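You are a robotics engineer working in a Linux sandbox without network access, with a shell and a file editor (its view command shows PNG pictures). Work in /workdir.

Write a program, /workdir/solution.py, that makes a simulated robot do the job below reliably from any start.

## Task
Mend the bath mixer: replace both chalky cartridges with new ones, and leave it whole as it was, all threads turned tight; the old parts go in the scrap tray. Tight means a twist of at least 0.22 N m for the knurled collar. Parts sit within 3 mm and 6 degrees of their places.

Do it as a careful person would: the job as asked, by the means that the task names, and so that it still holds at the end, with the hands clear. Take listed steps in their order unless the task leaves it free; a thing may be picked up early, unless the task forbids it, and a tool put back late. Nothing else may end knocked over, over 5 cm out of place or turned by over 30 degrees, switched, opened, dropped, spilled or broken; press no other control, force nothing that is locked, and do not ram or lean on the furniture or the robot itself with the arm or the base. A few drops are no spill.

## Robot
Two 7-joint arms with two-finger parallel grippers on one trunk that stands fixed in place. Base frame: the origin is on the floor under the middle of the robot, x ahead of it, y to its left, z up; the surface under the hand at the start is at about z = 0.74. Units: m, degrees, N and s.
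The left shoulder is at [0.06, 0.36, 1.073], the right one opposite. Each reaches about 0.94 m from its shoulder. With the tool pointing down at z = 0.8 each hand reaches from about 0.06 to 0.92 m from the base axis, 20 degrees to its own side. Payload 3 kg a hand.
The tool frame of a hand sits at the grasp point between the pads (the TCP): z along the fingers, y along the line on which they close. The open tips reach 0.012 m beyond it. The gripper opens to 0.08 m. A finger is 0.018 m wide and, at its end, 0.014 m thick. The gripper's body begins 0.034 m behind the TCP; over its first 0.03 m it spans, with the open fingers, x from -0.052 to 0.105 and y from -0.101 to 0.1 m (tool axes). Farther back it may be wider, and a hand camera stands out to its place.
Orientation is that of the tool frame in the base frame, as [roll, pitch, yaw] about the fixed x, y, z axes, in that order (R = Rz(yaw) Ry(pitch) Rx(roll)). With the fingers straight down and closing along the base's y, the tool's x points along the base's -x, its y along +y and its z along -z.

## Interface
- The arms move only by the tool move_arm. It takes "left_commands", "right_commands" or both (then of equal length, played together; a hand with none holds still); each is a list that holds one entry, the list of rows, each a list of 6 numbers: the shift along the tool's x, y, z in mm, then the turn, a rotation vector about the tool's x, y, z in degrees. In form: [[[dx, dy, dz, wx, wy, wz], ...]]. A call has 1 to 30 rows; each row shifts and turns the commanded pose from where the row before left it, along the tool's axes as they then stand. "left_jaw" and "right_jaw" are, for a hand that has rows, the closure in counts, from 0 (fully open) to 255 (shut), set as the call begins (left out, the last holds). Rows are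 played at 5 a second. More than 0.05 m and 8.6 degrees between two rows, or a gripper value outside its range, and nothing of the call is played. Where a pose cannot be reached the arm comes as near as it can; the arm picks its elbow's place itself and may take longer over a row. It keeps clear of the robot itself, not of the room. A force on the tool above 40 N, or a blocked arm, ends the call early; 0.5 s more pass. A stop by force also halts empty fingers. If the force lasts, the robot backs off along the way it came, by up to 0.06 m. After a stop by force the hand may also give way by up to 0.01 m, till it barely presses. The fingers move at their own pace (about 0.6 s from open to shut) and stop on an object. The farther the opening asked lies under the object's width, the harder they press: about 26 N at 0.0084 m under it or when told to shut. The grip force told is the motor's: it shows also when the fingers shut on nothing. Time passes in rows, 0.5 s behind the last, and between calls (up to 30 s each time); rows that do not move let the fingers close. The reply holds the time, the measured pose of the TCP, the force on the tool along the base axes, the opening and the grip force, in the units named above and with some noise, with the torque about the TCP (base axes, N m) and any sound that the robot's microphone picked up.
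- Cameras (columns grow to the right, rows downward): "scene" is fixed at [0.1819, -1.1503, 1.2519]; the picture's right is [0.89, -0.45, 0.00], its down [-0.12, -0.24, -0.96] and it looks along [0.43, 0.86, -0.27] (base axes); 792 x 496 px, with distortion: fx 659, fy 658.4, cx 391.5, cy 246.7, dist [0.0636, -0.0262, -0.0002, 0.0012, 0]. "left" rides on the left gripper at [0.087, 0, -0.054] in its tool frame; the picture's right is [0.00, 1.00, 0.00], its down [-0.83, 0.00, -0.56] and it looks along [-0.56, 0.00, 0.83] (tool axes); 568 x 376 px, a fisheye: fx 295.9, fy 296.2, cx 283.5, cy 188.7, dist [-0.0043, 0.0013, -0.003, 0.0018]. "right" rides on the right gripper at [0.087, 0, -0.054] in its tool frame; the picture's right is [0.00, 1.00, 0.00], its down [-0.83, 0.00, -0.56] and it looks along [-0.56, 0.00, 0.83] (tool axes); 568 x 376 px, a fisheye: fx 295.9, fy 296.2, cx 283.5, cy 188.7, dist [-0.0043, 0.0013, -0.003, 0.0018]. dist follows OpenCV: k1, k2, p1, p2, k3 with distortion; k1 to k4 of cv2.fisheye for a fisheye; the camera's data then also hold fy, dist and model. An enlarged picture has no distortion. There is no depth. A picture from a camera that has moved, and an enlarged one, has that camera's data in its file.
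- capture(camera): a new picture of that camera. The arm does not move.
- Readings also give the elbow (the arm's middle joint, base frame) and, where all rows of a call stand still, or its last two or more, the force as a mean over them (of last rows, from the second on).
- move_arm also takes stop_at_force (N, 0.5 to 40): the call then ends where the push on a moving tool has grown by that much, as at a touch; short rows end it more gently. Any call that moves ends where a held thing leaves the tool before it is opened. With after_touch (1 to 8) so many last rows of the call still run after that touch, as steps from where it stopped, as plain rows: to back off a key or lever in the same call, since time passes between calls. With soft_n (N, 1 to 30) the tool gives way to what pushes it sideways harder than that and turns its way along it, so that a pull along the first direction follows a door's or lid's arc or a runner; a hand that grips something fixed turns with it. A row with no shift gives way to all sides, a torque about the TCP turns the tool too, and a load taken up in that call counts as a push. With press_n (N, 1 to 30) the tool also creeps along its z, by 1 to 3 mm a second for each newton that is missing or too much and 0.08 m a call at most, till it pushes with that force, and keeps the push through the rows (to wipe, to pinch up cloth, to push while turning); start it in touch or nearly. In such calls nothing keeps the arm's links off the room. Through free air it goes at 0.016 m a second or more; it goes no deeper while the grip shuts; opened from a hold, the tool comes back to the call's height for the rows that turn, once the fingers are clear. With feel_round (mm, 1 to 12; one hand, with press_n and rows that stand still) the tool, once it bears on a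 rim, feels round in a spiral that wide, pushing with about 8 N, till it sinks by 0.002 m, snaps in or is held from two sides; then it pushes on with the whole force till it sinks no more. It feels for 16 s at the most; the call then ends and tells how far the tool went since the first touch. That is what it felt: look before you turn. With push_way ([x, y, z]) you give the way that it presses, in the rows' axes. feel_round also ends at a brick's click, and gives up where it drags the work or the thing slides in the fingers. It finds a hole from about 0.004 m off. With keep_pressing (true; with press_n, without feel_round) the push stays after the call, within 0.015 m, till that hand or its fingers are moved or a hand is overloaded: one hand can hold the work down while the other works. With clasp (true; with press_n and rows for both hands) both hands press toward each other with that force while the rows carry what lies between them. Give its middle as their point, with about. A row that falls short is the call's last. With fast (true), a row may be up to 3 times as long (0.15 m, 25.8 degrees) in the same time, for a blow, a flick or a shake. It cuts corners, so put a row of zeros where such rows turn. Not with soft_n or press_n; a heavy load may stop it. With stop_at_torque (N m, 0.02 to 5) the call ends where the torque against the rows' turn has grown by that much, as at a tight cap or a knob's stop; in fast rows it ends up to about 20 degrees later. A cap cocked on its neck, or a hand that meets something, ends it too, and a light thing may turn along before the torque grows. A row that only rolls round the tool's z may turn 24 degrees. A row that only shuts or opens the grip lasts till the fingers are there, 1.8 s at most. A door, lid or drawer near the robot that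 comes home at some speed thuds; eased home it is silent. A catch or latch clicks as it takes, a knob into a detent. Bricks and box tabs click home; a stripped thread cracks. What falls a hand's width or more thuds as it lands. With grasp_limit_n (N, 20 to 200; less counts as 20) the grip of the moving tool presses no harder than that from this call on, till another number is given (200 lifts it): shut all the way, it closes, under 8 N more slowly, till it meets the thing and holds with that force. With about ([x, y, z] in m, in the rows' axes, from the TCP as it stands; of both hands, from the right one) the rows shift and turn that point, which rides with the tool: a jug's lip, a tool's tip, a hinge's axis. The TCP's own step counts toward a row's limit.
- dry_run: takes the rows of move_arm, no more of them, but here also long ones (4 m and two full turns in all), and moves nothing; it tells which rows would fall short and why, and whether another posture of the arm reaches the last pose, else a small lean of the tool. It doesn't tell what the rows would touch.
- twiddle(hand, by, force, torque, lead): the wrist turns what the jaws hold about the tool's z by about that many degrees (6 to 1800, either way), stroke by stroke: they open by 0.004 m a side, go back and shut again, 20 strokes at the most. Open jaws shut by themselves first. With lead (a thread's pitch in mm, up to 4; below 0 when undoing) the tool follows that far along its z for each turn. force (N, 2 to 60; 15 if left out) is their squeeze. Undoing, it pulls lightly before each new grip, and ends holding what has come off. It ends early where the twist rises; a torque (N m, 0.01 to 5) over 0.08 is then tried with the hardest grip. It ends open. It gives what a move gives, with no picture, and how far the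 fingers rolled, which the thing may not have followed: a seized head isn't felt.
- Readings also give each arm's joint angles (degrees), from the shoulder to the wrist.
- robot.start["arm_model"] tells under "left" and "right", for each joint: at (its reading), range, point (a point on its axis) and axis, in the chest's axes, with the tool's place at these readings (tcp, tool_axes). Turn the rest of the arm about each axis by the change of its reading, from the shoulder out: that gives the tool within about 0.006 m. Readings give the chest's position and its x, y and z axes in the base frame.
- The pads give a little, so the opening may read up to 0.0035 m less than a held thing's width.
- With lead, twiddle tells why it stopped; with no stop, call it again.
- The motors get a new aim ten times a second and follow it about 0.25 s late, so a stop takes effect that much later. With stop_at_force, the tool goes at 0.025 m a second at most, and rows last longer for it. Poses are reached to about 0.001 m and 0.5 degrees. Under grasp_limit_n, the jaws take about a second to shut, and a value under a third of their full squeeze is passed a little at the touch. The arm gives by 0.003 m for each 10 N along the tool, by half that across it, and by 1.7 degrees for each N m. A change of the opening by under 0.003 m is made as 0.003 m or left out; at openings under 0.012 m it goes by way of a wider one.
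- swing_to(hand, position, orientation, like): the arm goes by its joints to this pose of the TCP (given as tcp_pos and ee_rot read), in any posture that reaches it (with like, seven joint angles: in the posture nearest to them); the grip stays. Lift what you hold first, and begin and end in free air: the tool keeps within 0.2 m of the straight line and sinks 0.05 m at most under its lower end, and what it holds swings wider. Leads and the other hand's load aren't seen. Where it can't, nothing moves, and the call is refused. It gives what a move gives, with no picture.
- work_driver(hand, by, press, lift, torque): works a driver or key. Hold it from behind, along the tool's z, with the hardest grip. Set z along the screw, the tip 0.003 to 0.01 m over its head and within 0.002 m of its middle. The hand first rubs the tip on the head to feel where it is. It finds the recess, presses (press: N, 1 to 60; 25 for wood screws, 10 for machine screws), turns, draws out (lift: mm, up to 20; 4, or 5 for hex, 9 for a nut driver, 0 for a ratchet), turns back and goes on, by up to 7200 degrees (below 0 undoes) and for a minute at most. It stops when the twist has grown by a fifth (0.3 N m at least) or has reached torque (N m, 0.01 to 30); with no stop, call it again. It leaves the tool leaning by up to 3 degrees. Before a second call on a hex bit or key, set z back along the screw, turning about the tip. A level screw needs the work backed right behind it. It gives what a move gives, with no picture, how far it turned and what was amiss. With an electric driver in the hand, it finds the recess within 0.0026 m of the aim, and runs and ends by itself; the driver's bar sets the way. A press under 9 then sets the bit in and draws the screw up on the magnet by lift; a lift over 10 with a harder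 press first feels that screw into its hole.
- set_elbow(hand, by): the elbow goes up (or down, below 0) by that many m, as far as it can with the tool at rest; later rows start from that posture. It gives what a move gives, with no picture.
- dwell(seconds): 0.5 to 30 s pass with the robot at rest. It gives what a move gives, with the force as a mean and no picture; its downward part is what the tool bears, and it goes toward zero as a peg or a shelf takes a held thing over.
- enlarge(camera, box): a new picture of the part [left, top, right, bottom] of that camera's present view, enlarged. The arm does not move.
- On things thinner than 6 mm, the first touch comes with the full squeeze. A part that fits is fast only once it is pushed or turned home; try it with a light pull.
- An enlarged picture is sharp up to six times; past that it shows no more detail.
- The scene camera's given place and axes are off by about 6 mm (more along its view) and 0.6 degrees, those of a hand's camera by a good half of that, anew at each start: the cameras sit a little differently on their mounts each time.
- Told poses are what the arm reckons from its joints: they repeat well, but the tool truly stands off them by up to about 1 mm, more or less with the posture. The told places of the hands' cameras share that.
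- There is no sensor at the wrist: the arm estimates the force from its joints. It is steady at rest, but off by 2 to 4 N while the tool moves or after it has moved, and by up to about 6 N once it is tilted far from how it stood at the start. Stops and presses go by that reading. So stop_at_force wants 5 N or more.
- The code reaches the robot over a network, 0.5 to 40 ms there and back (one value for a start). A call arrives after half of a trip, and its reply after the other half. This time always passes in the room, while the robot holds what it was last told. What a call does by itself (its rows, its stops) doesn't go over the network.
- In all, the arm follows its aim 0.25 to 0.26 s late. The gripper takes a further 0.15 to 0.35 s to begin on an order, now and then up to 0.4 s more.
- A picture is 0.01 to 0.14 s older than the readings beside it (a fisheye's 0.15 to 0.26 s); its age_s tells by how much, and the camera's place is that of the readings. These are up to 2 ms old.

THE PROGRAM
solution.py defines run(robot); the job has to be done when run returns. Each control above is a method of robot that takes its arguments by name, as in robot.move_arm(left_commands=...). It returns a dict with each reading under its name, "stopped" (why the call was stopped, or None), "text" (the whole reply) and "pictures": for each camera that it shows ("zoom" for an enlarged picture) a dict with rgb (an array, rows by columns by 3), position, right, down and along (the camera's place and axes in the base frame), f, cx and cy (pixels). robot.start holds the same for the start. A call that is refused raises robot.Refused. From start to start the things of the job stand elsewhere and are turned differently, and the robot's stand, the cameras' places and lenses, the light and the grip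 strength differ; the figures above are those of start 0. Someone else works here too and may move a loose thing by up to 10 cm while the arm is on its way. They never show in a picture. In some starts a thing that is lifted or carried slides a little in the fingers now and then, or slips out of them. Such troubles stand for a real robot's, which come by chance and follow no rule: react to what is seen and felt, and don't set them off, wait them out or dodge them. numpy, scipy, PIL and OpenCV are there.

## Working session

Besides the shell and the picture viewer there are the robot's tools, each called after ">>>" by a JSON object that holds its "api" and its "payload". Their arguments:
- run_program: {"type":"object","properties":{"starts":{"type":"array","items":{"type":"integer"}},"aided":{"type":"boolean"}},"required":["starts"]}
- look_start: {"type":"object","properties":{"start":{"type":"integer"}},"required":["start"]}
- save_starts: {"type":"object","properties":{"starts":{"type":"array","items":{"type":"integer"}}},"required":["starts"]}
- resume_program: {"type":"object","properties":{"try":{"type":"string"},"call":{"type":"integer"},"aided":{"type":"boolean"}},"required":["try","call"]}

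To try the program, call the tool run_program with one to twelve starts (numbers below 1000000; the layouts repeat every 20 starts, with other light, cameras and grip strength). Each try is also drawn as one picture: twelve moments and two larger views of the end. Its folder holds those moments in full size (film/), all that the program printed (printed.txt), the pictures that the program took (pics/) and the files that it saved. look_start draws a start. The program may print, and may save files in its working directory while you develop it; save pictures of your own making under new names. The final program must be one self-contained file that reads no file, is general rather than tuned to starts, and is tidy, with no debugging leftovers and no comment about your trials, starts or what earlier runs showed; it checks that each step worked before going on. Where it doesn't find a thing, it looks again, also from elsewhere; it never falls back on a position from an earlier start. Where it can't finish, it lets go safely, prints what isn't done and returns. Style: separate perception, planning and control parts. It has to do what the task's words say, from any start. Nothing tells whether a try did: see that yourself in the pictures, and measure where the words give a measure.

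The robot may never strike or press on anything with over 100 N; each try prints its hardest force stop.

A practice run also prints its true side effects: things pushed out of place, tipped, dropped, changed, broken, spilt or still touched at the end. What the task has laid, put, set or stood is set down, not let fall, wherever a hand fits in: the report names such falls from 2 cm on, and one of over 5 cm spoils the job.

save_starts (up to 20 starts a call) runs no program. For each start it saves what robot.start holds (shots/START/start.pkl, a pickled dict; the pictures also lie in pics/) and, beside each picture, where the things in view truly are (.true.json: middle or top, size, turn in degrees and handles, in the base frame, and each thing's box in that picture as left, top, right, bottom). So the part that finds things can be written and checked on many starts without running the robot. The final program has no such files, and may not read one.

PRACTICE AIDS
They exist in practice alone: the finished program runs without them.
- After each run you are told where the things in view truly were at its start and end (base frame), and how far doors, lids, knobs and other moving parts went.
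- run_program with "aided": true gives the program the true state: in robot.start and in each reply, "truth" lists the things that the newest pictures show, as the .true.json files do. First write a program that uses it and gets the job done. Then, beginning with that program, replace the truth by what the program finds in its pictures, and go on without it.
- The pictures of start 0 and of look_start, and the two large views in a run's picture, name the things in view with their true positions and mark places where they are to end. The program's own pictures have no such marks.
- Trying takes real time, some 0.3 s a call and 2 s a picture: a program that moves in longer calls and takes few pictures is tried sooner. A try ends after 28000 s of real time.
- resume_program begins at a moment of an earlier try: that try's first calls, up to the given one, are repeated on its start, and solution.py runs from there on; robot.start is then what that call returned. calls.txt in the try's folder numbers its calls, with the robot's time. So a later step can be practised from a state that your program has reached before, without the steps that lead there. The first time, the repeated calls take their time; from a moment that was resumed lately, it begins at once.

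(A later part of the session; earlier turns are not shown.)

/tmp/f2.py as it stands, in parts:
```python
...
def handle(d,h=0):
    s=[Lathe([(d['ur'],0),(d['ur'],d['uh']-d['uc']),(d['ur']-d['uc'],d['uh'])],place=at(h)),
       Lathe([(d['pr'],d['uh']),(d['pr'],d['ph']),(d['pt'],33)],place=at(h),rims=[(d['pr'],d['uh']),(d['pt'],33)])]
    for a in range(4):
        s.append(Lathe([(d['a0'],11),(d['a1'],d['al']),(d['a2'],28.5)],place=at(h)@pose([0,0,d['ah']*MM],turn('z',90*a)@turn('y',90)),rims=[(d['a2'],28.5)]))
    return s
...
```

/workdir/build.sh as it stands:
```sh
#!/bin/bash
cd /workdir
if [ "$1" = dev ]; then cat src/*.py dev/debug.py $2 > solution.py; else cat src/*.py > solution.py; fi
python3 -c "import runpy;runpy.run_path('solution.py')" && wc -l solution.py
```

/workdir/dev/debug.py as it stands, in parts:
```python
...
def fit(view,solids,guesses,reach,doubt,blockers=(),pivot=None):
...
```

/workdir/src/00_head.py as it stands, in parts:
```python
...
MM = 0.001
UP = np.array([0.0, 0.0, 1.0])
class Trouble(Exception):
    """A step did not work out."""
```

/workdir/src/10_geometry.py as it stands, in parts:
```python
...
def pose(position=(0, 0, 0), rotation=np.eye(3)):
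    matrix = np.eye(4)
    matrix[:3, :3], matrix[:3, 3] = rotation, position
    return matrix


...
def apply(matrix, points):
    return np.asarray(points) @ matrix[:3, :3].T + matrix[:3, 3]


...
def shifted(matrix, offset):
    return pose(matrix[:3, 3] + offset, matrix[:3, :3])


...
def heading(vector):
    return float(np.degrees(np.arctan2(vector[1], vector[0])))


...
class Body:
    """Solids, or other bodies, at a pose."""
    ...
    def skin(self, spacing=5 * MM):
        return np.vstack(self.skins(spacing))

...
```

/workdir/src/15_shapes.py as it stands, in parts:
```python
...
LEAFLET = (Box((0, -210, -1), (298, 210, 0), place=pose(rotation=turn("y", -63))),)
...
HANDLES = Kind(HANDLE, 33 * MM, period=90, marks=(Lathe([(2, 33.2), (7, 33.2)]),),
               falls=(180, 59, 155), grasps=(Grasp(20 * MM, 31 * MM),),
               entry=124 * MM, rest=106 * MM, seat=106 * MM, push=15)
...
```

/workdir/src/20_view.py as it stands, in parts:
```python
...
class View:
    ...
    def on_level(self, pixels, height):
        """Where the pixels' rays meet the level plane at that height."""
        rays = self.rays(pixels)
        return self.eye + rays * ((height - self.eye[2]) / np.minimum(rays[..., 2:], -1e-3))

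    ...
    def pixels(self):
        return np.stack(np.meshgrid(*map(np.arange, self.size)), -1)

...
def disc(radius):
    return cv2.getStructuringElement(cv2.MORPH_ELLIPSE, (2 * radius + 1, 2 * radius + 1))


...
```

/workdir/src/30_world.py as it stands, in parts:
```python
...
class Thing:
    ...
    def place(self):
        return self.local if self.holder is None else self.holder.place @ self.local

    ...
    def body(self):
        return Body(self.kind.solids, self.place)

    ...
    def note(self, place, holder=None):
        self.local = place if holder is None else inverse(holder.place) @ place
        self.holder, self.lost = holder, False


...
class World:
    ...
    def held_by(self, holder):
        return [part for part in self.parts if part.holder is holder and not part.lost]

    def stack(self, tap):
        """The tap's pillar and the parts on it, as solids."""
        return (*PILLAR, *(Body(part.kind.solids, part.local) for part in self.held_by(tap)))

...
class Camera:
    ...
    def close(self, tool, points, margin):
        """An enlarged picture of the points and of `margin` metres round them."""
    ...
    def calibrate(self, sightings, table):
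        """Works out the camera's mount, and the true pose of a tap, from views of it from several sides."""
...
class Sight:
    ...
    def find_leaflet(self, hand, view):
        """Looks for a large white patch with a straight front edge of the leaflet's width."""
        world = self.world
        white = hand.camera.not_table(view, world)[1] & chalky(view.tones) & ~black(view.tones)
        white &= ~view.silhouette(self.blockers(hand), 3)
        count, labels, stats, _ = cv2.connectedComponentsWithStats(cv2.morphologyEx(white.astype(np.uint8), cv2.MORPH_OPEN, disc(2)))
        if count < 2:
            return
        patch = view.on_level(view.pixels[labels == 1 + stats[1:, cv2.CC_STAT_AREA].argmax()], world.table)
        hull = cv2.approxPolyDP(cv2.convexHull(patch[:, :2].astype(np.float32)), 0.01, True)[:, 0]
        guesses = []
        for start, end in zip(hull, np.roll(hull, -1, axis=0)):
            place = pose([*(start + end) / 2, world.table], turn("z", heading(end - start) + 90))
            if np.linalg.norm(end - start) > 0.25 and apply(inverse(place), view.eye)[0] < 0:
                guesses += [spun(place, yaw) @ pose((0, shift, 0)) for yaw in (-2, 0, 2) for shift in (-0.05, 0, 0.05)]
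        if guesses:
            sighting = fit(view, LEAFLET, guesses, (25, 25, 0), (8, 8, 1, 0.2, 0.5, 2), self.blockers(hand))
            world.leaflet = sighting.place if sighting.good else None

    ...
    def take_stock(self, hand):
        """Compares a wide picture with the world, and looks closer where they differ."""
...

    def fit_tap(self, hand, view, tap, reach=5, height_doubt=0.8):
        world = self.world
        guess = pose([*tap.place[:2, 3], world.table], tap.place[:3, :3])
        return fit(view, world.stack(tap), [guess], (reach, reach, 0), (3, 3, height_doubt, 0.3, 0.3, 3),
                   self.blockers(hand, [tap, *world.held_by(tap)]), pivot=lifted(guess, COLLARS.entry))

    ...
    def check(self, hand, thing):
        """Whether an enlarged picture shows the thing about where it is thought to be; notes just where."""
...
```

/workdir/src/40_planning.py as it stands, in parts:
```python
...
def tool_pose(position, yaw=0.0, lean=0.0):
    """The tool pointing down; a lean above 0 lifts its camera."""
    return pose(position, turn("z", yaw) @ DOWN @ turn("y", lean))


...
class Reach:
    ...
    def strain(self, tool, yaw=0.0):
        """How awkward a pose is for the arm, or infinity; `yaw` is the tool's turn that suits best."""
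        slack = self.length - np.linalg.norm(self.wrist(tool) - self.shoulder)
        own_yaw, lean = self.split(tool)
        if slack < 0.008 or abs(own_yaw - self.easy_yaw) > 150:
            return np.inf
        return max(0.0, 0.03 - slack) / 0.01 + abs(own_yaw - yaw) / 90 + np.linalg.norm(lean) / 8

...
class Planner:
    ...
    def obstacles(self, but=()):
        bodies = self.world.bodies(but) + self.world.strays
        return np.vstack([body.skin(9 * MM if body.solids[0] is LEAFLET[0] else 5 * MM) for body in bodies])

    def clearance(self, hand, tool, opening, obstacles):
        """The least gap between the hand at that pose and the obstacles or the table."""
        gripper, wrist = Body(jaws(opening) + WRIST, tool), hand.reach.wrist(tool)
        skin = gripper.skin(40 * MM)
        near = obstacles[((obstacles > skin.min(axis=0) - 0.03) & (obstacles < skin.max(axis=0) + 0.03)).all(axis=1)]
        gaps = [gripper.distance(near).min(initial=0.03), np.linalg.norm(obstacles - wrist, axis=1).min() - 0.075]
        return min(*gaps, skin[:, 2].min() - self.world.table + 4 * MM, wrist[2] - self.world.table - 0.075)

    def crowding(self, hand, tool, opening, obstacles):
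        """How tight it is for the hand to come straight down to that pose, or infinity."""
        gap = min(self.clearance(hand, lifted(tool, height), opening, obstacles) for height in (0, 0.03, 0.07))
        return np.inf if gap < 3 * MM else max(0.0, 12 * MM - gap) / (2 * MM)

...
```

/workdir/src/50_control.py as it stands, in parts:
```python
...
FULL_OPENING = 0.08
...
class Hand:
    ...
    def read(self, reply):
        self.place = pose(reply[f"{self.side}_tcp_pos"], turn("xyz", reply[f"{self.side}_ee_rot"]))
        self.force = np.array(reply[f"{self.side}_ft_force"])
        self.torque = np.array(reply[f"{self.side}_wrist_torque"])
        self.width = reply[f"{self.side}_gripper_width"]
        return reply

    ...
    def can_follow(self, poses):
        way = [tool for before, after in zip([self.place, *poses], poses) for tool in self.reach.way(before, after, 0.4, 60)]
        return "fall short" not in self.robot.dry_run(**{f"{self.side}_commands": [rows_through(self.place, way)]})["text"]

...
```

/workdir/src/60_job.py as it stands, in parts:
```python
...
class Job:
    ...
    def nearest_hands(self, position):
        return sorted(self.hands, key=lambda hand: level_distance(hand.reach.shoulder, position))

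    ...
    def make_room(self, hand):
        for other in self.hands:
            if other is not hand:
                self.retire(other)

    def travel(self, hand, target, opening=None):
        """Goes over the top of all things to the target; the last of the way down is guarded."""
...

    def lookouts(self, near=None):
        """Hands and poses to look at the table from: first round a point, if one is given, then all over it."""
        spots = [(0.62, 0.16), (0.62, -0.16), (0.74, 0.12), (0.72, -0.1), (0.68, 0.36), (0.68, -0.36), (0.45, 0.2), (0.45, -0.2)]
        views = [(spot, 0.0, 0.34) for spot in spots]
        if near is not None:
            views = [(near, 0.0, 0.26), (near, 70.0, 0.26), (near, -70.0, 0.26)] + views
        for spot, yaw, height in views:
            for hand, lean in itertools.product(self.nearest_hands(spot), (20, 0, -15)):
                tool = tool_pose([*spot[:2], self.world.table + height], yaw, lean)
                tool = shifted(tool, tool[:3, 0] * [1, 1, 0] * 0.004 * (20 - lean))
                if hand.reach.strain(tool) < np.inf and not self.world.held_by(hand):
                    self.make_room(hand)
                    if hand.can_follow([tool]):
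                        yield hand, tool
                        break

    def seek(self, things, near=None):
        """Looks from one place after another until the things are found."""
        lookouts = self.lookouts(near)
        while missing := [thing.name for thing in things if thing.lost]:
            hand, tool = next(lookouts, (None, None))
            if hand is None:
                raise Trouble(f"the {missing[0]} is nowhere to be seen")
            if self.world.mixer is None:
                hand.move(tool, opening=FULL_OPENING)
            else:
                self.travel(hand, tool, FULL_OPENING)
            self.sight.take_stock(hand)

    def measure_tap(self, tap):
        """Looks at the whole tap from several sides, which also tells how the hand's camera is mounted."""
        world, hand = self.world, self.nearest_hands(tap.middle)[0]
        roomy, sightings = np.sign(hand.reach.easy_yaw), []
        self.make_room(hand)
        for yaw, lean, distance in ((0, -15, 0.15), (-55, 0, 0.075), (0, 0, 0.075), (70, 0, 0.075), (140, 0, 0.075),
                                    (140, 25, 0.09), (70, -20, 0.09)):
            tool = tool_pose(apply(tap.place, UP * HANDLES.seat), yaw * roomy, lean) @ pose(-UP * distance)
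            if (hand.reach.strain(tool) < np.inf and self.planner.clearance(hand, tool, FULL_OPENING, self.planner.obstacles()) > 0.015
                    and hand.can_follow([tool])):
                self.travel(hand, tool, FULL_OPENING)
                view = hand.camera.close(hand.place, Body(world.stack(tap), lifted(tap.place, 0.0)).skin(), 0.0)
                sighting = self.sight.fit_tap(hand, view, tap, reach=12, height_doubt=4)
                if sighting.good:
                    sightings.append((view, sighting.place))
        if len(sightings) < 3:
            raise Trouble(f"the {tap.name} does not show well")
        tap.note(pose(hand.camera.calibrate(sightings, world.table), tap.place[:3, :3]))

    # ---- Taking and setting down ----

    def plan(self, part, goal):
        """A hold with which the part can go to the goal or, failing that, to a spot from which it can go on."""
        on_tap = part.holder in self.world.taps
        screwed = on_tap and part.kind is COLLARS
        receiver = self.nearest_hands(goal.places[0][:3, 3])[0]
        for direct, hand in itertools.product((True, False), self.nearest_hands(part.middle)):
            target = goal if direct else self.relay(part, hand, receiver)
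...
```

View /workdir/tmp/a.png

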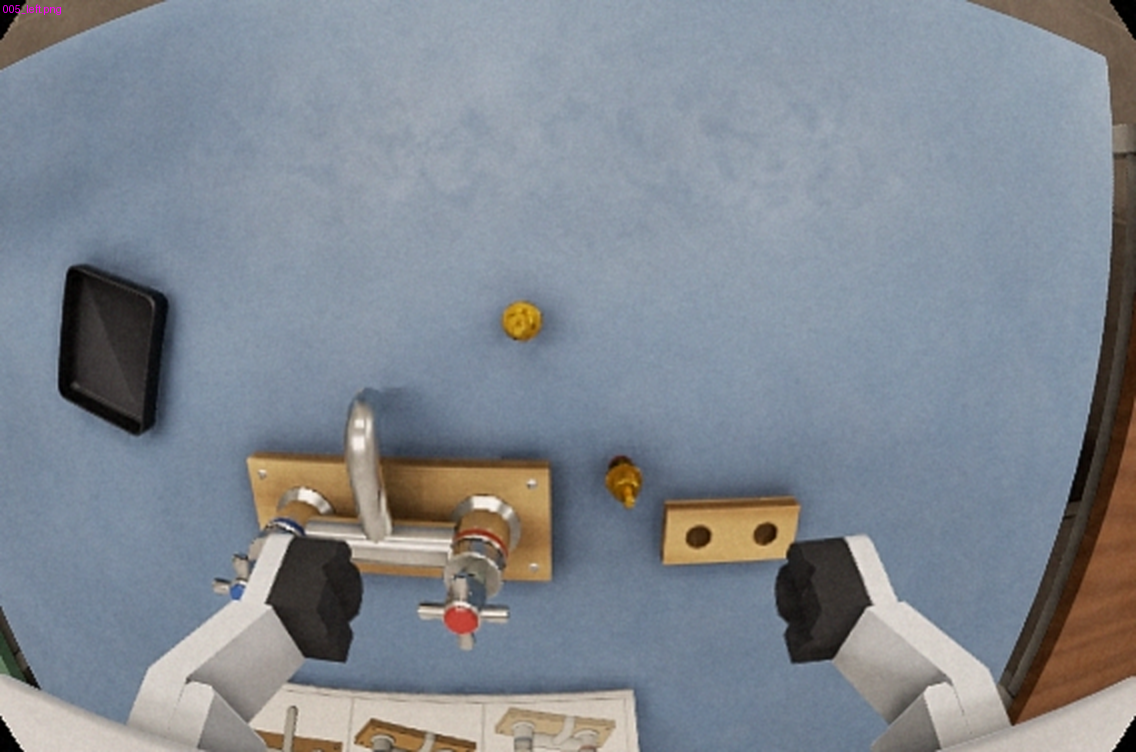

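```bash
cd /workdir && python3 - <<'EOF'
import re
def sub(path, old, new, count=1):
    s=open(path).read()
    assert s.count(old)>=1, (path, old)
    open(path,'w').write(s.replace(old,new,count))

# leaflet: all large white patches
sub('src/30_world.py','''        count, labels, stats, _ = cv2.connectedComponentsWithStats(cv2.morphologyEx(white.astype(np.uint8), cv2.MORPH_OPEN, disc(2)))
        if count < 2:
            return
        patch = view.on_level(view.pixels[labels == 1 + stats[1:, cv2.CC_STAT_AREA].argmax()], world.table)
''','''        white = cv2.morphologyEx(white.astype(np.uint8), cv2.MORPH_OPEN, disc(2))
        _, labels, stats, _ = cv2.connectedComponentsWithStats(white)
        areas = stats[:, cv2.CC_STAT_AREA] * (np.arange(len(stats)) > 0)
        if areas.max() < 500:
            return
        patch = view.on_level(view.pixels[areas[labels] > 0.15 * areas.max()], world.table)
''')
sub('src/30_world.py','''    def fit_tap(self, hand, view, tap, reach=5, height_doubt=0.8):
        world = self.world
        guess = pose([*tap.place[:2, 3], world.table], tap.place[:3, :3])
        return fit(view, world.stack(tap), [guess], (reach, reach, 0), (3, 3, height_doubt, 0.3, 0.3, 3),
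''','''    def fit_tap(self, hand, view, tap, reach=(5, 5, 0)):
        world = self.world
        guess = pose([*tap.place[:2, 3], world.table], tap.place[:3, :3])
        return fit(view, world.stack(tap), [guess], reach, (3, 3, 0.8 + reach[2] / 3, 0.3, 0.3, 3),
''')

s=open('src/60_job.py').read()
a=s.index('    def lookouts(self'); b=s.index('    # ---- Taking and setting down')
s=s[:a]+'''    def lookouts(self, near=None):
        """Hands and poses to look at the table from: first round a point, if one is given, then all over it."""
        views = [] if near is None else [(near, yaw, 0.34, (20, 0, -15)) for yaw in (0, 70, -70)]
        views += [(spot, 0, 0.48, (0, -15)) for spot in ((0.74, 0.12), (0.74, -0.12), (0.8, 0.34), (0.8, -0.34))]
        views += [(spot, 0, 0.42, (20, 0)) for spot in ((0.48, 0.2), (0.48, -0.2), (0.8, 0.1), (0.8, -0.1))]
        views += [((0.8, 0.0), yaw, 0.42, (10, 0)) for yaw in (80, -80)]
        for spot, yaw, distance, leans in views:
            for hand, lean in itertools.product(self.nearest_hands(spot), leans):
                tool = self.planner.lookout(hand, spot, yaw, lean, distance)
                if tool is not None and not self.world.held_by(hand):
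                    self.make_room(hand)
                    if hand.can_follow([tool]):
                        yield hand, tool
                        break

    def seek(self, things, near=None):
        """Looks from one place after another until the things are found."""
        lookouts = self.lookouts(near)
        while missing := [thing.name for thing in things if thing.lost]:
            hand, tool = next(lookouts, (None, None))
            if hand is None:
                raise Trouble(f"the {missing[0]} is nowhere to be seen")
            self.travel(hand, tool, FULL_OPENING)
            self.sight.take_stock(hand)

    def measure_tap(self, tap):
        """Looks at the whole tap from several sides, which also tells how the hand's camera is mounted."""
        world, hand = self.world, self.nearest_hands(tap.middle)[0]
        roomy, sightings = np.sign(hand.reach.easy_yaw), []
        self.make_room(hand)
        for yaw, lean, distance in ((0, -15, 0.15), (-55, 0, 0.075), (0, 0, 0.075), (70, 0, 0.075), (140, 0, 0.075),
                                    (140, 25, 0.09), (70, -20, 0.09)):
            tool = tool_pose(apply(tap.place, UP * HANDLES.seat), yaw * roomy, lean) @ pose(-UP * distance)
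            if self.planner.is_free(hand, tool) and hand.can_follow([tool]):
                self.travel(hand, tool, FULL_OPENING)
                view = hand.camera.close(hand.place, Body(world.stack(tap), tap.place).skin(), 5 * MM)
                sighting = self.sight.fit_tap(hand, view, tap, reach=(10, 10, 8))
                if sighting.good:
                    sightings.append((view, sighting.place))
                    tap.note(pose(hand.camera.calibrate(sightings, world.table), tap.place[:3, :3]))
        if len(sightings) < 3 or not self.sight.check(hand, tap.handle):
            raise Trouble(f"the {tap.name} does not show well")
        tap.handle_turn = heading(tap.handle.local[:3, 0])

'''+s[b:]
open('src/60_job.py','w').write(s)

sub('src/40_planning.py','''    def crowding(self''','''    def is_free(self, hand, tool):
        """Whether the open hand has reach and room at that pose."""
        return hand.reach.strain(tool) < np.inf and self.clearance(hand, tool, FULL_OPENING, self.obstacles()) > 0.015

    def lookout(self, hand, spot, yaw, lean, distance):
        """The pose from which the hand's camera looks at that spot of the table, if the hand can take it."""
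        target = np.array([*spot[:2], self.world.table])
        tool = tool_pose((0, 0, 0), yaw, lean)
        tool = shifted(tool, target - apply(tool @ hand.camera.in_tool, UP * distance))
        return tool if self.is_free(hand, tool) else None

    def crowding(self''')
sub('src/40_planning.py','''        return np.vstack([body.skin(9 * MM if body.solids[0] is LEAFLET[0] else 5 * MM) for body in bodies])''',
'''        return np.vstack([np.zeros((1, 3)), *(body.skin(9 * MM if body.solids[0] is LEAFLET[0] else 5 * MM) for body in bodies)])''')
EOF
sed -n 105,125p src/30_world.py; ./build.sh dev
```

```text
    def held_by(self, holder):
        return [part for part in self.parts if part.holder is holder and not part.lost]

    def stack(self, tap):
        """The tap's pillar and the parts on it, as solids."""
        return (*PILLAR, *(Body(part.kind.solids, part.local) for part in self.held_by(tap)))

    def loose(self):
        return [thing for thing in self.things if thing not in self.taps and (thing.lost or thing.holder in (None, self.tray))]

    def bodies(self, but=()):
        """All that stands on the table or on the mixer."""
        fixed = [Body(solids, place) for solids, place in ((MIXER, self.mixer), (LEAFLET + LEAFLET_STAND, self.leaflet))
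                 if place is not None]
        return fixed + [thing.body for thing in self.things
                        if not thing.lost and thing not in but and not isinstance(thing.holder, Hand)]

    def floor(self, position, but=()):
        """The point under that position of the surface on which a part would come to rest."""
        position = np.array([*position[:2], self.table])
1586 solution.py
```

>>> {"api": "run_program", "payload": {"starts": [3,2,7], "aided": true}}

```text
start 3: the program ran to its end; ended at 435 s after 238 calls; force stops 0; side effects: mixer collar cold is still touched; picture: runs/014_start3/film.png
truly, at the start (base frame, m): brass cartridge middle [0.714, 0.154, 0.772], turned 75.0 degrees; hot tap handle middle [0.68, 0.045, 0.863], turned -90.0 degrees; brass cartridge middle [0.559, 0.096, 0.772], turned -28.0 degrees; cold tap handle middle [0.68, -0.105, 0.863], turned -90.0 degrees; knurled collar middle [0.68, 0.045, 0.821], turned -90.0 degrees; knurled collar middle [0.68, -0.105, 0.821], turned -90.0 degrees; chalky cartridge middle [0.68, 0.045, 0.832], turned -90.0 degrees; chalky cartridge middle [0.68, -0.105, 0.832], turned -90.0 degrees; scrap tray top [0.563, -0.213, 0.744], turned -70.0 degrees; scrap tray middle [0.563, -0.213, 0.752], turned -70.0 degrees; spares block middle [0.69, 0.24, 0.749], turned -90.0 degrees
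truly, at the end (base frame, m): brass cartridge middle [0.714, 0.154, 0.772], turned 75.0 degrees; hot tap handle middle [0.46, 0.14, 0.757], turned -45.0 degrees; brass cartridge middle [0.559, 0.096, 0.772], turned -28.0 degrees; cold tap handle middle [0.399, -0.219, 0.757], turned -45.0 degrees; knurled collar middle [0.48, 0.02, 0.75], turned 0.0 degrees; knurled collar middle [0.621, -0.191, 1.01], turned -31.0 degrees; chalky cartridge middle [0.553, -0.185, 0.776], turned -89.0 degrees; chalky cartridge middle [0.68, -0.105, 0.832], turned -90.0 degrees; scrap tray top [0.564, -0.214, 0.744], turned -70.0 degrees; scrap tray middle [0.564, -0.214, 0.752], turned -70.0 degrees; leaflet middle [0.947, 0.011, 0.873], turned -106.0 degrees
Giving up, as the cold collar did not get to its place.

start 2: the program ran to its end; ended at 410 s after 232 calls; force stops 0; side effects: none; picture: runs/014_start2/film.png
truly, at the start (base frame, m): brass cartridge middle [0.619, 0.128, 0.772], turned 16.0 degrees; hot tap handle middle [0.78, 0.095, 0.863], turned -90.0 degrees; brass cartridge middle [0.736, 0.2, 0.772], turned -11.0 degrees; cold tap handle middle [0.78, -0.055, 0.863], turned -90.0 degrees; knurled collar middle [0.78, 0.095, 0.821], turned -90.0 degrees; knurled collar middle [0.78, -0.055, 0.821], turned -90.0 degrees; chalky cartridge middle [0.78, 0.095, 0.832], turned -90.0 degrees; chalky cartridge middle [0.78, -0.055, 0.832], turned -90.0 degrees; scrap tray top [0.636, -0.25, 0.744], turned -109.0 degrees; scrap tray middle [0.636, -0.25, 0.752], turned -109.0 degrees
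truly, at the end (base frame, m): brass cartridge middle [0.619, 0.128, 0.772], turned 16.0 degrees; hot tap handle middle [0.54, 0.199, 0.757], turned -45.0 degrees; brass cartridge middle [0.736, 0.2, 0.772], turned -11.0 degrees; cold tap handle middle [0.78, -0.055, 0.863], turned -90.0 degrees; knurled collar middle [0.639, 0.26, 0.75], turned -4.0 degrees; knurled collar middle [0.78, -0.055, 0.821], turned -90.0 degrees; chalky cartridge middle [0.479, 0.0, 0.772], turned -84.0 degrees; chalky cartridge middle [0.78, -0.055, 0.832], turned -90.0 degrees; scrap tray top [0.639, -0.253, 0.744], turned -109.0 degrees; scrap tray middle [0.639, -0.253, 0.752], turned -109.0 degrees
Trying again, as the old hot cartridge does not come to stand.
Trying again, as the old hot cartridge does not come to stand.
Trying again, as the old hot cartridge does not come to stand.
Giving up, as the old hot cartridge did not get to its place.

start 7: the program ran to its end; ended at 496 s after 236 calls; force stops 0; side effects: mixer worn hot is still touched; picture: runs/014_start7/film.png
truly, at the start (base frame, m): brass cartridge middle [0.78, 0.091, 0.772], turned 80.0 degrees; hot tap handle middle [0.68, 0.195, 0.863], turned -90.0 degrees; brass cartridge middle [0.574, 0.156, 0.772], turned 94.0 degrees; cold tap handle middle [0.68, 0.045, 0.863], turned -90.0 degrees; knurled collar middle [0.68, 0.195, 0.821], turned -90.0 degrees; knurled collar middle [0.68, 0.045, 0.821], turned -90.0 degrees; chalky cartridge middle [0.68, 0.195, 0.832], turned -90.0 degrees; chalky cartridge middle [0.68, 0.045, 0.832], turned -90.0 degrees; scrap tray top [0.609, -0.093, 0.744], turned -96.0 degrees; scrap tray middle [0.609, -0.093, 0.752], turned -96.0 degrees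; spares block middle [0.69, 0.39, 0.749], turned -90.0 degrees
truly, at the end (base frame, m): brass cartridge middle [0.78, 0.091, 0.772], turned 80.0 degrees; hot tap handle middle [0.479, 0.28, 0.757], turned -45.0 degrees; brass cartridge middle [0.574, 0.156, 0.772], turned 94.0 degrees; cold tap handle middle [0.68, 0.045, 0.863], turned -90.0 degrees; knurled collar middle [0.459, 0.16, 0.75], turned 139.0 degrees; knurled collar middle [0.68, 0.045, 0.821], turned -90.0 degrees; chalky cartridge middle [0.44, -0.451, 1.061], turned -90.0 degrees; chalky cartridge middle [0.68, 0.045, 0.832], turned -90.0 degrees; scrap tray top [0.613, -0.097, 0.744], turned -96.0 degrees; spares block middle [0.69, 0.39, 0.749], turned -90.0 degrees
Trying again, as the old hot cartridge does not come to stand.
Trying again, as the old hot cartridge does not come to stand.
Trying again, as the old hot cartridge does not come to stand.
Trying again, as the old hot cartridge does not show in the fingers.
Giving up, as the old hot cartridge did not get to its place.
```

```bash
cd /workdir && cut -c1-330 runs/014_start3/log.txt | grep -v "fit_tap\|calibrate\|  mount"
```

```text
[5 t5] take_stock ['left']
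[7 t5]   fit1 find_mixer  sup 0.62 [ 0.6795 -0.0291  0.7371] tilt 0.2 yaw -0 moved [ 5.4 -1.4 -2.9] err  1.5s
[7 t5]   fit2 find_leaflet  sup 0.74 [0.8537 0.0378 0.7397] tilt 0.2 yaw -17 moved [ 0.6 -2.2 -0.3] err  0.3s
[8 t5]   fit3 recognise scrap tray sup 0.75 [ 0.5622 -0.2082  0.7404] tilt 1.0 yaw 110 moved [ 4.6 -5.9  0.4] err [-0.7  4.6  0.9] 0.5s
[9 t5]   fit4 recognise spares block sup 0.84 [0.6896 0.2421 0.7373] tilt 0.6 yaw 90 moved [ 2.9  3.5 -2.7] err [-0.5  2.  -2.7] 1.0s
[10 t5]   fit5 recognise new cartridge sup 0.64 [0.5579 0.0973 0.7386] tilt 0.3 yaw 0 moved [ 3.5  1.1 -1.4] err [-1.2  1.2 -1.4] 0.5s
[11 t5]   fit6 recognise new cartridge sup 0.74 [0.7135 0.1551 0.7381] tilt 0.4 yaw 0 moved [ 7.3  2.3 -1.9] err [-0.8  1.  -1.9] 0.5s
[11 t5]    lost [] strays [] leaflet True
[11 t5] measure_tap ['hot tap']
[40 t41]   fit15 check_on_tap hot handle sup 0.64 [0.6806 0.0451 0.8462] tilt 0.5 yaw 0 moved [ 0.1 -0.4 -0.1] err [ 0.5  0.2 -0.3] 0.9s
[40 t41] plan ['hot handle']
[41 t41]    -> left [0.6805 0.0452 0.8662] yaw -45 lean 0 0.02 direct
[44 t48]   fit17 check_on_tap hot handle sup 0.64 [0.6803 0.0448 0.846 ] tilt 0.4 yaw -0 moved [-0.   0.1 -0.1] err [ 0.2 -0.2 -0.5] 1.0s
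[44 t48] pick ['hot handle']
[46 t54]    move_arm left {'stop_at_force': 9} p [0.6796, 0.0453, 0.8658] [-179.8, 0.0, 134.7] F [-0.5, 0.1, 2.1] T [-0.16, -0.04, 0.05] w 0.056 g 0.0  []
[50 t59]   fit18 check_grip hot handle sup 0.64 [0.6803 0.0445 0.877 ] tilt 0.4 yaw -1 moved [0.7 0.  0.7] err [ 0.3 -0.4  0.5] 0.6s
[51 t59] stand ['left', 'hot handle']
[55 t66]   fit19 check_grip hot handle sup 0.59 [0.4596 0.1386 0.7597] tilt 0.3 yaw 45 moved [-0.4 -0.1 -0.1] err [ 0.6 -0.3  0.2] 0.6s
[57 t69]    move_arm left {'stop_at_force': 5} p [0.46, 0.1403, 0.7594] [179.4, 0.2, -179.9] F [-0.8, 2.6, 1.5] T [-0.48, -0.01, 0.18] w 0.0304 g 33.3 STOP ["stopped in row 7 (left hand): the force on the tool changed by as much as was asked; the commanded pose now lies on the row's line, as far along as the tool got"]
[58 t69]   fit20 check_grip hot handle sup 0.69 [0.4606 0.1403 0.7405] tilt 0.4 yaw 45 moved [ 0.5 -0.3  0. ] err [ 0.5  0.3 -0. ] 0.6s
[58 t69] release ['left', 'hot handle']
[62 t74]   fit21 check hot handle sup 0.59 [0.4607 0.1403 0.7401] tilt 0.3 yaw 45 moved [0.1 0.1 0.1] err [ 0.6  0.3 -0.5] 0.8s
[62 t74] plan ['hot collar']
[63 t74]    -> left [0.6802 0.045  0.8327] yaw -90 lean 0 0.013000000000000001 direct
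[67 t81]   fit23 check_on_tap hot collar sup 0.78 [0.6805 0.0453 0.8124] tilt 0.4 yaw -0 moved [ 0.1 -0.1 -0.2] err [0.4 0.3 0.9] 0.6s
[67 t81] pick ['hot collar']
[69 t87]    move_arm left {'stop_at_force': 9} p [0.6806, 0.0445, 0.8332] [-179.9, 0.1, 89.9] F [0.5, 1.7, 1.0] T [-0.36, 0.26, 0.19] w 0.0643 g 0.0  []
[76 t145]    twiddle left {'by': -720, 'force': 40, 'lead': -2.0, 'torque': 1.5} p [0.68, 0.0452, 0.8367] [-179.7, -0.3, -89.7] F [0.8, 1.3, 1.0] T [-0.17, 0.1, 0.05] w 0.0605 g 0.0  ['fingers rolled: -720.0', 'strokes: 5']
[77 t191]    twiddle left {'by': -720, 'force': 40, 'lead': -2.0, 'torque': 1.5} p [0.6795, 0.0454, 0.8446] [-179.7, -0.2, -89.5] F [1.5, 1.6, 1.2] T [-0.3, 0.19, 0.18] w 0.0394 g 33.1 STOP ['fingers rolled: -540.0', 'strokes: 4', 'stopped: it has come off its thread and is still held']
[79 t194]   fit24 check_grip hot collar sup 0.59 [0.6794 0.0463 0.8767] tilt 0.4 yaw -180 moved [ 0.5 -0.3 -0.5] err [ 0.3  1.3 -0.8] 0.7s
[80 t194] stand ['left', 'hot collar']
[84 t201]   fit25 check_grip hot collar sup 0.70 [0.4794 0.019  0.7605] tilt 0.7 yaw 90 moved [-0.4 -0.3  1. ] err [ 0.4  0.2 -0. ] 0.7s
[86 t205]    move_arm left {'stop_at_force': 5} p [0.4809, 0.0199, 0.76] [179.6, -0.3, 180.0] F [-0.3, 0.6, 1.1] T [-0.35, -0.02, 0.24] w 0.0394 g 33.1 STOP ["stopped in row 8 (left hand): the force on the tool changed by as much as was asked; the commanded pose now lies on the row's line, as far along as the tool got"]
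[87 t205]   fit26 check_grip hot collar sup 0.74 [0.4805 0.02   0.7404] tilt 0.4 yaw 90 moved [-0.2  0.2  0.2] err [ 0.4 -0.  -0.1] 0.7s
[87 t205] release ['left', 'hot collar']
[91 t210]   fit27 check hot collar sup 0.71 [0.4806 0.0199 0.7401] tilt 0.3 yaw 90 moved [ 0.1 -0.1  0.1] err [ 0.6 -0.1 -0.4] 0.6s
[91 t210] plan ['old hot cartridge']
[92 t210]    -> left [0.6804 0.0454 0.8431] yaw 0 lean 0 0.0425 direct
[96 t215]   fit29 check_on_tap old hot cartridge sup 0.74 [0.6802 0.0452 0.8009] tilt 0.4 yaw -0 moved [0.  0.  0.3] err [-0.1  0.2  0.9] 0.6s
[96 t215] pick ['old hot cartridge']
[98 t222]    move_arm left {'stop_at_force': 9} p [0.6803, 0.0456, 0.8438] [-179.8, -0.1, -180.0] F [1.2, 1.4, -0.3] T [-0.34, 0.07, 0.23] w 0.0425 g 0.0  []
[106 t231]   fit30 check_grip old hot cartridge sup 0.68 [0.6812 0.045  0.8365] tilt 1.0 yaw -1 moved [ 0.6 -0.6 -0.3] err [-0.4  0.1  0.5] 0.5s
[107 t231] stand ['left', 'old hot cartridge', 'scrap tray']
[111 t237]   fit31 check_grip old hot cartridge sup 0.73 [ 0.5546 -0.1858  0.7646] tilt 0.1 yaw 0 moved [-0.3  0.   0.2] err [0.5 0.2 0.6] 0.5s
[113 t241]    move_arm left {'stop_at_force': 5} p [0.5535, -0.1863, 0.7878] [-179.9, -0.8, -179.3] F [1.7, 2.1, -0.5] T [-0.4, 0.07, 0.21] w 0.0173 g 33.0 STOP ["stopped in row 8 (left hand): the force on the tool changed by as much as was asked; the commanded pose now lies on the row's line, as far along as the tool got"]
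[114 t241]   fit32 check_grip old hot cartridge sup 0.73 [ 0.5542 -0.186   0.7449] tilt 0.4 yaw 0 moved [0.3 0.3 0. ] err [-0.1 -0.1  0.9] 0.5s
[114 t241] release ['left', 'old hot cartridge', 'scrap tray']
[118 t246]   fit33 check old hot cartridge sup 0.75 [ 0.5531 -0.1856  0.7456] tilt 0.2 yaw 0 moved [-1.1  0.4  1.2] err [ 0.  -0.6  1.6] 0.6s
[118 t246] measure_tap ['cold tap']
[149 t285]   fit42 check_on_tap cold handle sup 0.70 [ 0.6801 -0.1057  0.8457] tilt 0.3 yaw 0 moved [ 0.   0.3 -0.1] err [ 0.1 -0.6 -0.8] 0.8s
[149 t285] plan ['cold handle']
[150 t285]    -> right [ 0.6801 -0.1056  0.8657] yaw -45 lean 0 0.02 direct
[153 t293]   fit44 check_on_tap cold handle sup 0.61 [ 0.6807 -0.106   0.8469] tilt 0.4 yaw 0 moved [ 0.2 -0.3 -0.1] err [ 0.6 -0.9  0.4] 1.0s
[153 t293] pick ['cold handle']
[155 t300]    move_arm right {'stop_at_force': 9} p [0.6809, -0.1068, 0.8668] [180.0, -0.1, 135.5] F [-0.5, 0.0, 0.8] T [0.02, -0.01, 0.09] w 0.056 g 0.2  []
[163 t308]   fit45 check_grip cold handle sup 0.69 [ 0.681  -0.1066  0.8775] tilt 1.1 yaw 1 moved [ 0.2 -0.5  0.6] err [ 1.2 -1.8  1. ] 0.5s
[164 t308] stand ['right', 'cold handle']
[168 t315]   fit46 check_grip cold handle sup 0.65 [ 0.4    -0.2197  0.7603] tilt 0.3 yaw 45 moved [-0.2 -0.2 -0.4] err [ 1.  -0.6  0.8] 0.5s
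[170 t318]    move_arm right {'stop_at_force': 5} p [0.3995, -0.2199, 0.7601] [179.3, 1.5, -179.9] F [0.3, 0.9, 0.0] T [-0.12, -0.03, -0.03] w 0.0304 g 32.6 STOP ["stopped in row 6 (right hand): the force on the tool changed by as much as was asked; the commanded pose now lies on the row's line, as far along as the tool got"]
[171 t318]   fit47 check_grip cold handle sup 0.73 [ 0.4004 -0.2195  0.7413] tilt 0.3 yaw 45 moved [0.3 0.3 0.3] err [ 1.3 -0.5  0.8] 0.6s
[171 t318] release ['right', 'cold handle']
[175 t324]   fit48 check cold handle sup 0.66 [ 0.3999 -0.2192  0.7412] tilt 0.2 yaw 45 moved [-0.5  0.3  1.2] err [ 0.9 -0.1  0.7] 0.8s
[175 t324] plan ['cold collar']
[176 t324]    -> right [ 0.6804 -0.106   0.8336] yaw 30 lean 0 0.013000000000000001 direct
[180 t329]   fit50 check_on_tap cold collar sup 0.78 [ 0.6805 -0.1058  0.812 ] tilt 0.5 yaw -0 moved [ 0.2 -0.1 -0.3] err [ 0.5 -0.8  0.5] 0.6s
[180 t329] pick ['cold collar']
[182 t336]    move_arm right {'stop_at_force': 9} p [0.6798, -0.106, 0.8328] [179.9, -0.3, -149.8] F [0.1, 0.3, 1.1] T [0.02, 0.08, 0.05] w 0.0644 g 0.0  []
[185 t395]    twiddle right {'by': -720, 'force': 40, 'lead': -2.0, 'torque': 1.5} p [0.6795, -0.1058, 0.836] [-179.9, 0.1, 30.5] F [0.7, 1.0, -0.2] T [-0.1, 0.09, 0.03] w 0.0605 g 0.0  ['fingers rolled: -720.0', 'strokes: 5']
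[186 t427]    twiddle right {'by': -720, 'force': 40, 'lead': -2.0, 'torque': 1.5} p [0.68, -0.1058, 0.8431] [179.8, 0.0, 60.8] F [0.0, 0.1, 0.3] T [0.01, -0.01, 0.06] w 0.0394 g 33.7 STOP ['fingers rolled: -390.0', 'strokes: 3', 'stopped: it has come off its thread and is still held']
[188 t430]   fit51 check_grip cold collar sup 0.73 [ 0.6796 -0.1067  0.8771] tilt 0.4 yaw -149 moved [-0.2 -0.9  1.4] err [-0.4 -1.6 -0.4] 0.8s
[189 t430]    dry right hand would fall short: row 2, 3, 4, 5 (row 2: joint 7 at its end (1 is at the shoulder); short by 0.008 m and 4.0 degrees; another posture of th
[190 t430]    dry right hand would fall short: row 2, 3, 4 (row 2: joint 7 at its end (1 is at the shoulder); short by 0.038 m and 14.0 degrees; another posture of the 
[191 t430]    dry right hand would fall short: row 2, 3, 4, 5 (row 2: joint 7 at its end (1 is at the shoulder); short by 0.02 m and 9.0 degrees; another posture of the
[192 t430]    dry right hand would fall short: row 3, 4, 5 (row 3: joint 2, 7 at its end (1 is at the shoulder); short by 0.11 m and 40.0 degrees; another posture of th
[193 t430]    dry right hand would fall short: row 2, 3, 4 (row 2: joint 2, 7 at its end (1 is at the shoulder); short by 0.011 m and 4.0 degrees; another posture of th
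[194 t430]    dry right hand would fall short: row 2, 3, 4, 5 (row 2: joint 7 at its end (1 is at the shoulder); short by 0.029 m and 16.0 degrees; another posture of t
[195 t430]    dry right hand would fall short: row 2, 3, 4, 5 (row 2: joint 7 at its end (1 is at the shoulder); short by 0.027 m and 10.0 degrees; another posture of t
[196 t430]    dry right hand would fall short: row 2, 3, 4 (row 2: joint 7 at its end (1 is at the shoulder); short by 0.067 m and 21.0 degrees; another posture of the 
[197 t430]    dry right hand would fall short: row 2, 3, 4, 5 (row 2: joint 7 at its end (1 is at the shoulder); short by 0.037 m and 14.0 degrees; another posture of t
[198 t430]    dry right hand would fall short: row 2, 3, 4, 5 (row 2: joint 7 at its end (1 is at the shoulder); short by 0.008 m and 4.0 degrees; another posture of th
[199 t430]    dry right hand would fall short: row 2, 3, 4 (row 2: joint 2, 7 at its end (1 is at the shoulder); short by 0.048 m and 13.0 degrees; another posture of t
[200 t430]    dry right hand would fall short: row 2, 3, 4, 5 (row 2: joint 7 at its end (1 is at the shoulder); short by 0.047 m and 20.0 degrees; another posture of t
[201 t430]    dry right hand would fall short: row 2, 3, 4, 5 (row 2: joint 7 at its end (1 is at the shoulder); short by 0.027 m and 10.0 degrees; another posture of t
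[202 t430]    dry right hand would fall short: row 2, 3, 4 (row 2: joint 7 at its end (1 is at the shoulder); short by 0.067 m and 21.0 degrees; another posture of the 
[203 t430]    dry right hand would fall short: row 2, 3, 4, 5 (row 2: joint 7 at its end (1 is at the shoulder); short by 0.037 m and 14.0 degrees; another posture of t
[204 t430]    dry right hand would fall short: row 2, 3, 4, 5 (row 2: joint 7 at its end (1 is at the shoulder); short by 0.008 m and 4.0 degrees; another posture of th
[205 t430]    dry right hand would fall short: row 2, 3, 4 (row 2: joint 2, 7 at its end (1 is at the shoulder); short by 0.048 m and 13.0 degrees; another posture of t
[206 t430]    dry right hand would fall short: row 2, 3, 4, 5 (row 2: joint 7 at its end (1 is at the shoulder); short by 0.047 m and 20.0 degrees; another posture of t
[207 t430]    dry right hand would fall short: row 2, 3, 4, 5 (row 2: joint 7 at its end (1 is at the shoulder); short by 0.027 m and 10.0 degrees; another posture of t
[208 t430]    dry right hand would fall short: row 2, 3, 4 (row 2: joint 7 at its end (1 is at the shoulder); short by 0.067 m and 21.0 degrees; another posture of the 
[209 t430]    dry right hand would fall short: row 2, 3, 4, 5 (row 2: joint 7 at its end (1 is at the shoulder); short by 0.037 m and 14.0 degrees; another posture of t
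[210 t430]    dry right hand would fall short: row 2, 3, 4, 5 (row 2: joint 7 at its end (1 is at the shoulder); short by 0.008 m and 4.0 degrees; another posture of th
[211 t430]    dry right hand would fall short: row 2, 3, 4 (row 2: joint 2, 7 at its end (1 is at the shoulder); short by 0.048 m and 13.0 degrees; another posture of t
[212 t430]    dry right hand would fall short: row 2, 3, 4, 5 (row 2: joint 7 at its end (1 is at the shoulder); short by 0.047 m and 20.0 degrees; another posture of t
[213 t430]    dry right hand would fall short: row 2, 3, 4, 5 (row 2: joint 7 at its end (1 is at the shoulder); short by 0.027 m and 10.0 degrees; another posture of t
[214 t430]    dry right hand would fall short: row 2, 3, 4 (row 2: joint 7 at its end (1 is at the shoulder); short by 0.067 m and 21.0 degrees; another posture of the 
[215 t430]    dry right hand would fall short: row 2, 3, 4, 5 (row 2: joint 7 at its end (1 is at the shoulder); short by 0.037 m and 14.0 degrees; another posture of t
[216 t430]    dry right hand would fall short: row 2, 3, 4, 5 (row 2: joint 7 at its end (1 is at the shoulder); short by 0.008 m and 4.0 degrees; another posture of th
[217 t430]    dry right hand would fall short: row 2, 3, 4 (row 2: joint 2, 7 at its end (1 is at the shoulder); short by 0.048 m and 13.0 degrees; another posture of t
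[218 t430]    dry right hand would fall short: row 2, 3, 4, 5 (row 2: joint 7 at its end (1 is at the shoulder); short by 0.047 m and 20.0 degrees; another posture of t
[219 t430]    dry right hand would fall short: row 2, 3, 4, 5 (row 2: joint 7 at its end (1 is at the shoulder); short by 0.027 m and 10.0 degrees; another posture of t
[220 t430]    dry right hand would fall short: row 2, 3, 4 (row 2: joint 7 at its end (1 is at the shoulder); short by 0.067 m and 21.0 degrees; another posture of the 
[221 t430]    dry right hand would fall short: row 2, 3, 4, 5 (row 2: joint 7 at its end (1 is at the shoulder); short by 0.037 m and 14.0 degrees; another posture of t
[222 t430]    dry right hand would fall short: row 2, 3, 4, 5 (row 2: joint 7 at its end (1 is at the shoulder); short by 0.008 m and 4.0 degrees; another posture of th
[223 t430]    dry right hand would fall short: row 2, 3, 4 (row 2: joint 2, 7 at its end (1 is at the shoulder); short by 0.048 m and 13.0 degrees; another posture of t
[224 t430]    dry right hand would fall short: row 2, 3, 4, 5 (row 2: joint 7 at its end (1 is at the shoulder); short by 0.047 m and 20.0 degrees; another posture of t
[225 t430]    dry right hand would fall short: row 2, 3, 4, 5 (row 2: joint 7 at its end (1 is at the shoulder); short by 0.027 m and 10.0 degrees; another posture of t
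[226 t430]    dry right hand would fall short: row 2, 3, 4 (row 2: joint 7 at its end (1 is at the shoulder); short by 0.067 m and 21.0 degrees; another posture of the 
[227 t430]    dry right hand would fall short: row 2, 3, 4, 5 (row 2: joint 7 at its end (1 is at the shoulder); short by 0.037 m and 14.0 degrees; another posture of t
[228 t430]    dry right hand would fall short: row 2, 3, 4, 5 (row 2: joint 7 at its end (1 is at the shoulder); short by 0.008 m and 4.0 degrees; another posture of th
[229 t430]    dry right hand would fall short: row 2, 3, 4 (row 2: joint 2, 7 at its end (1 is at the shoulder); short by 0.048 m and 13.0 degrees; another posture of t
[230 t430]    dry right hand would fall short: row 2, 3, 4, 5 (row 2: joint 7 at its end (1 is at the shoulder); short by 0.047 m and 20.0 degrees; another posture of t
[231 t430]    dry right hand would fall short: row 2, 3, 4, 5 (row 2: joint 7 at its end (1 is at the shoulder); short by 0.027 m and 10.0 degrees; another posture of t
[232 t430]    dry right hand would fall short: row 2, 3, 4 (row 2: joint 7 at its end (1 is at the shoulder); short by 0.067 m and 21.0 degrees; another posture of the 
[233 t430]    dry right hand would fall short: row 2, 3, 4, 5 (row 2: joint 7 at its end (1 is at the shoulder); short by 0.037 m and 14.0 degrees; another posture of t
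[234 t430]    dry right hand would fall short: row 2, 3, 4, 5 (row 2: joint 7 at its end (1 is at the shoulder); short by 0.008 m and 4.0 degrees; another posture of th
[235 t430]    dry right hand would fall short: row 2, 3, 4 (row 2: joint 2, 7 at its end (1 is at the shoulder); short by 0.048 m and 13.0 degrees; another posture of t
[236 t430]    dry right hand would fall short: row 2, 3, 4, 5 (row 2: joint 7 at its end (1 is at the shoulder); short by 0.047 m and 20.0 degrees; another posture of t
[236 t430] PRINT Giving up, as the cold collar did not get to its place.
[238 t435]    move_arm right {} p [0.6205, -0.1898, 1.0187] [-180.0, 0.2, 89.8] F [0.3, 0.8, 0.6] T [0.01, 0.1, -0.12] w 0.0394 g 33.4  ['right hand out of reach, approached as far as the arm can: row 4 (row 4: joint 2, 7 at its end (1 is at the shoulder); short by 0.009 m and 3.0 degrees)']
[238 t435] end cpu 52.595400545 real 400.4040858745575
```

View /workdir/runs/014_start3/film.png

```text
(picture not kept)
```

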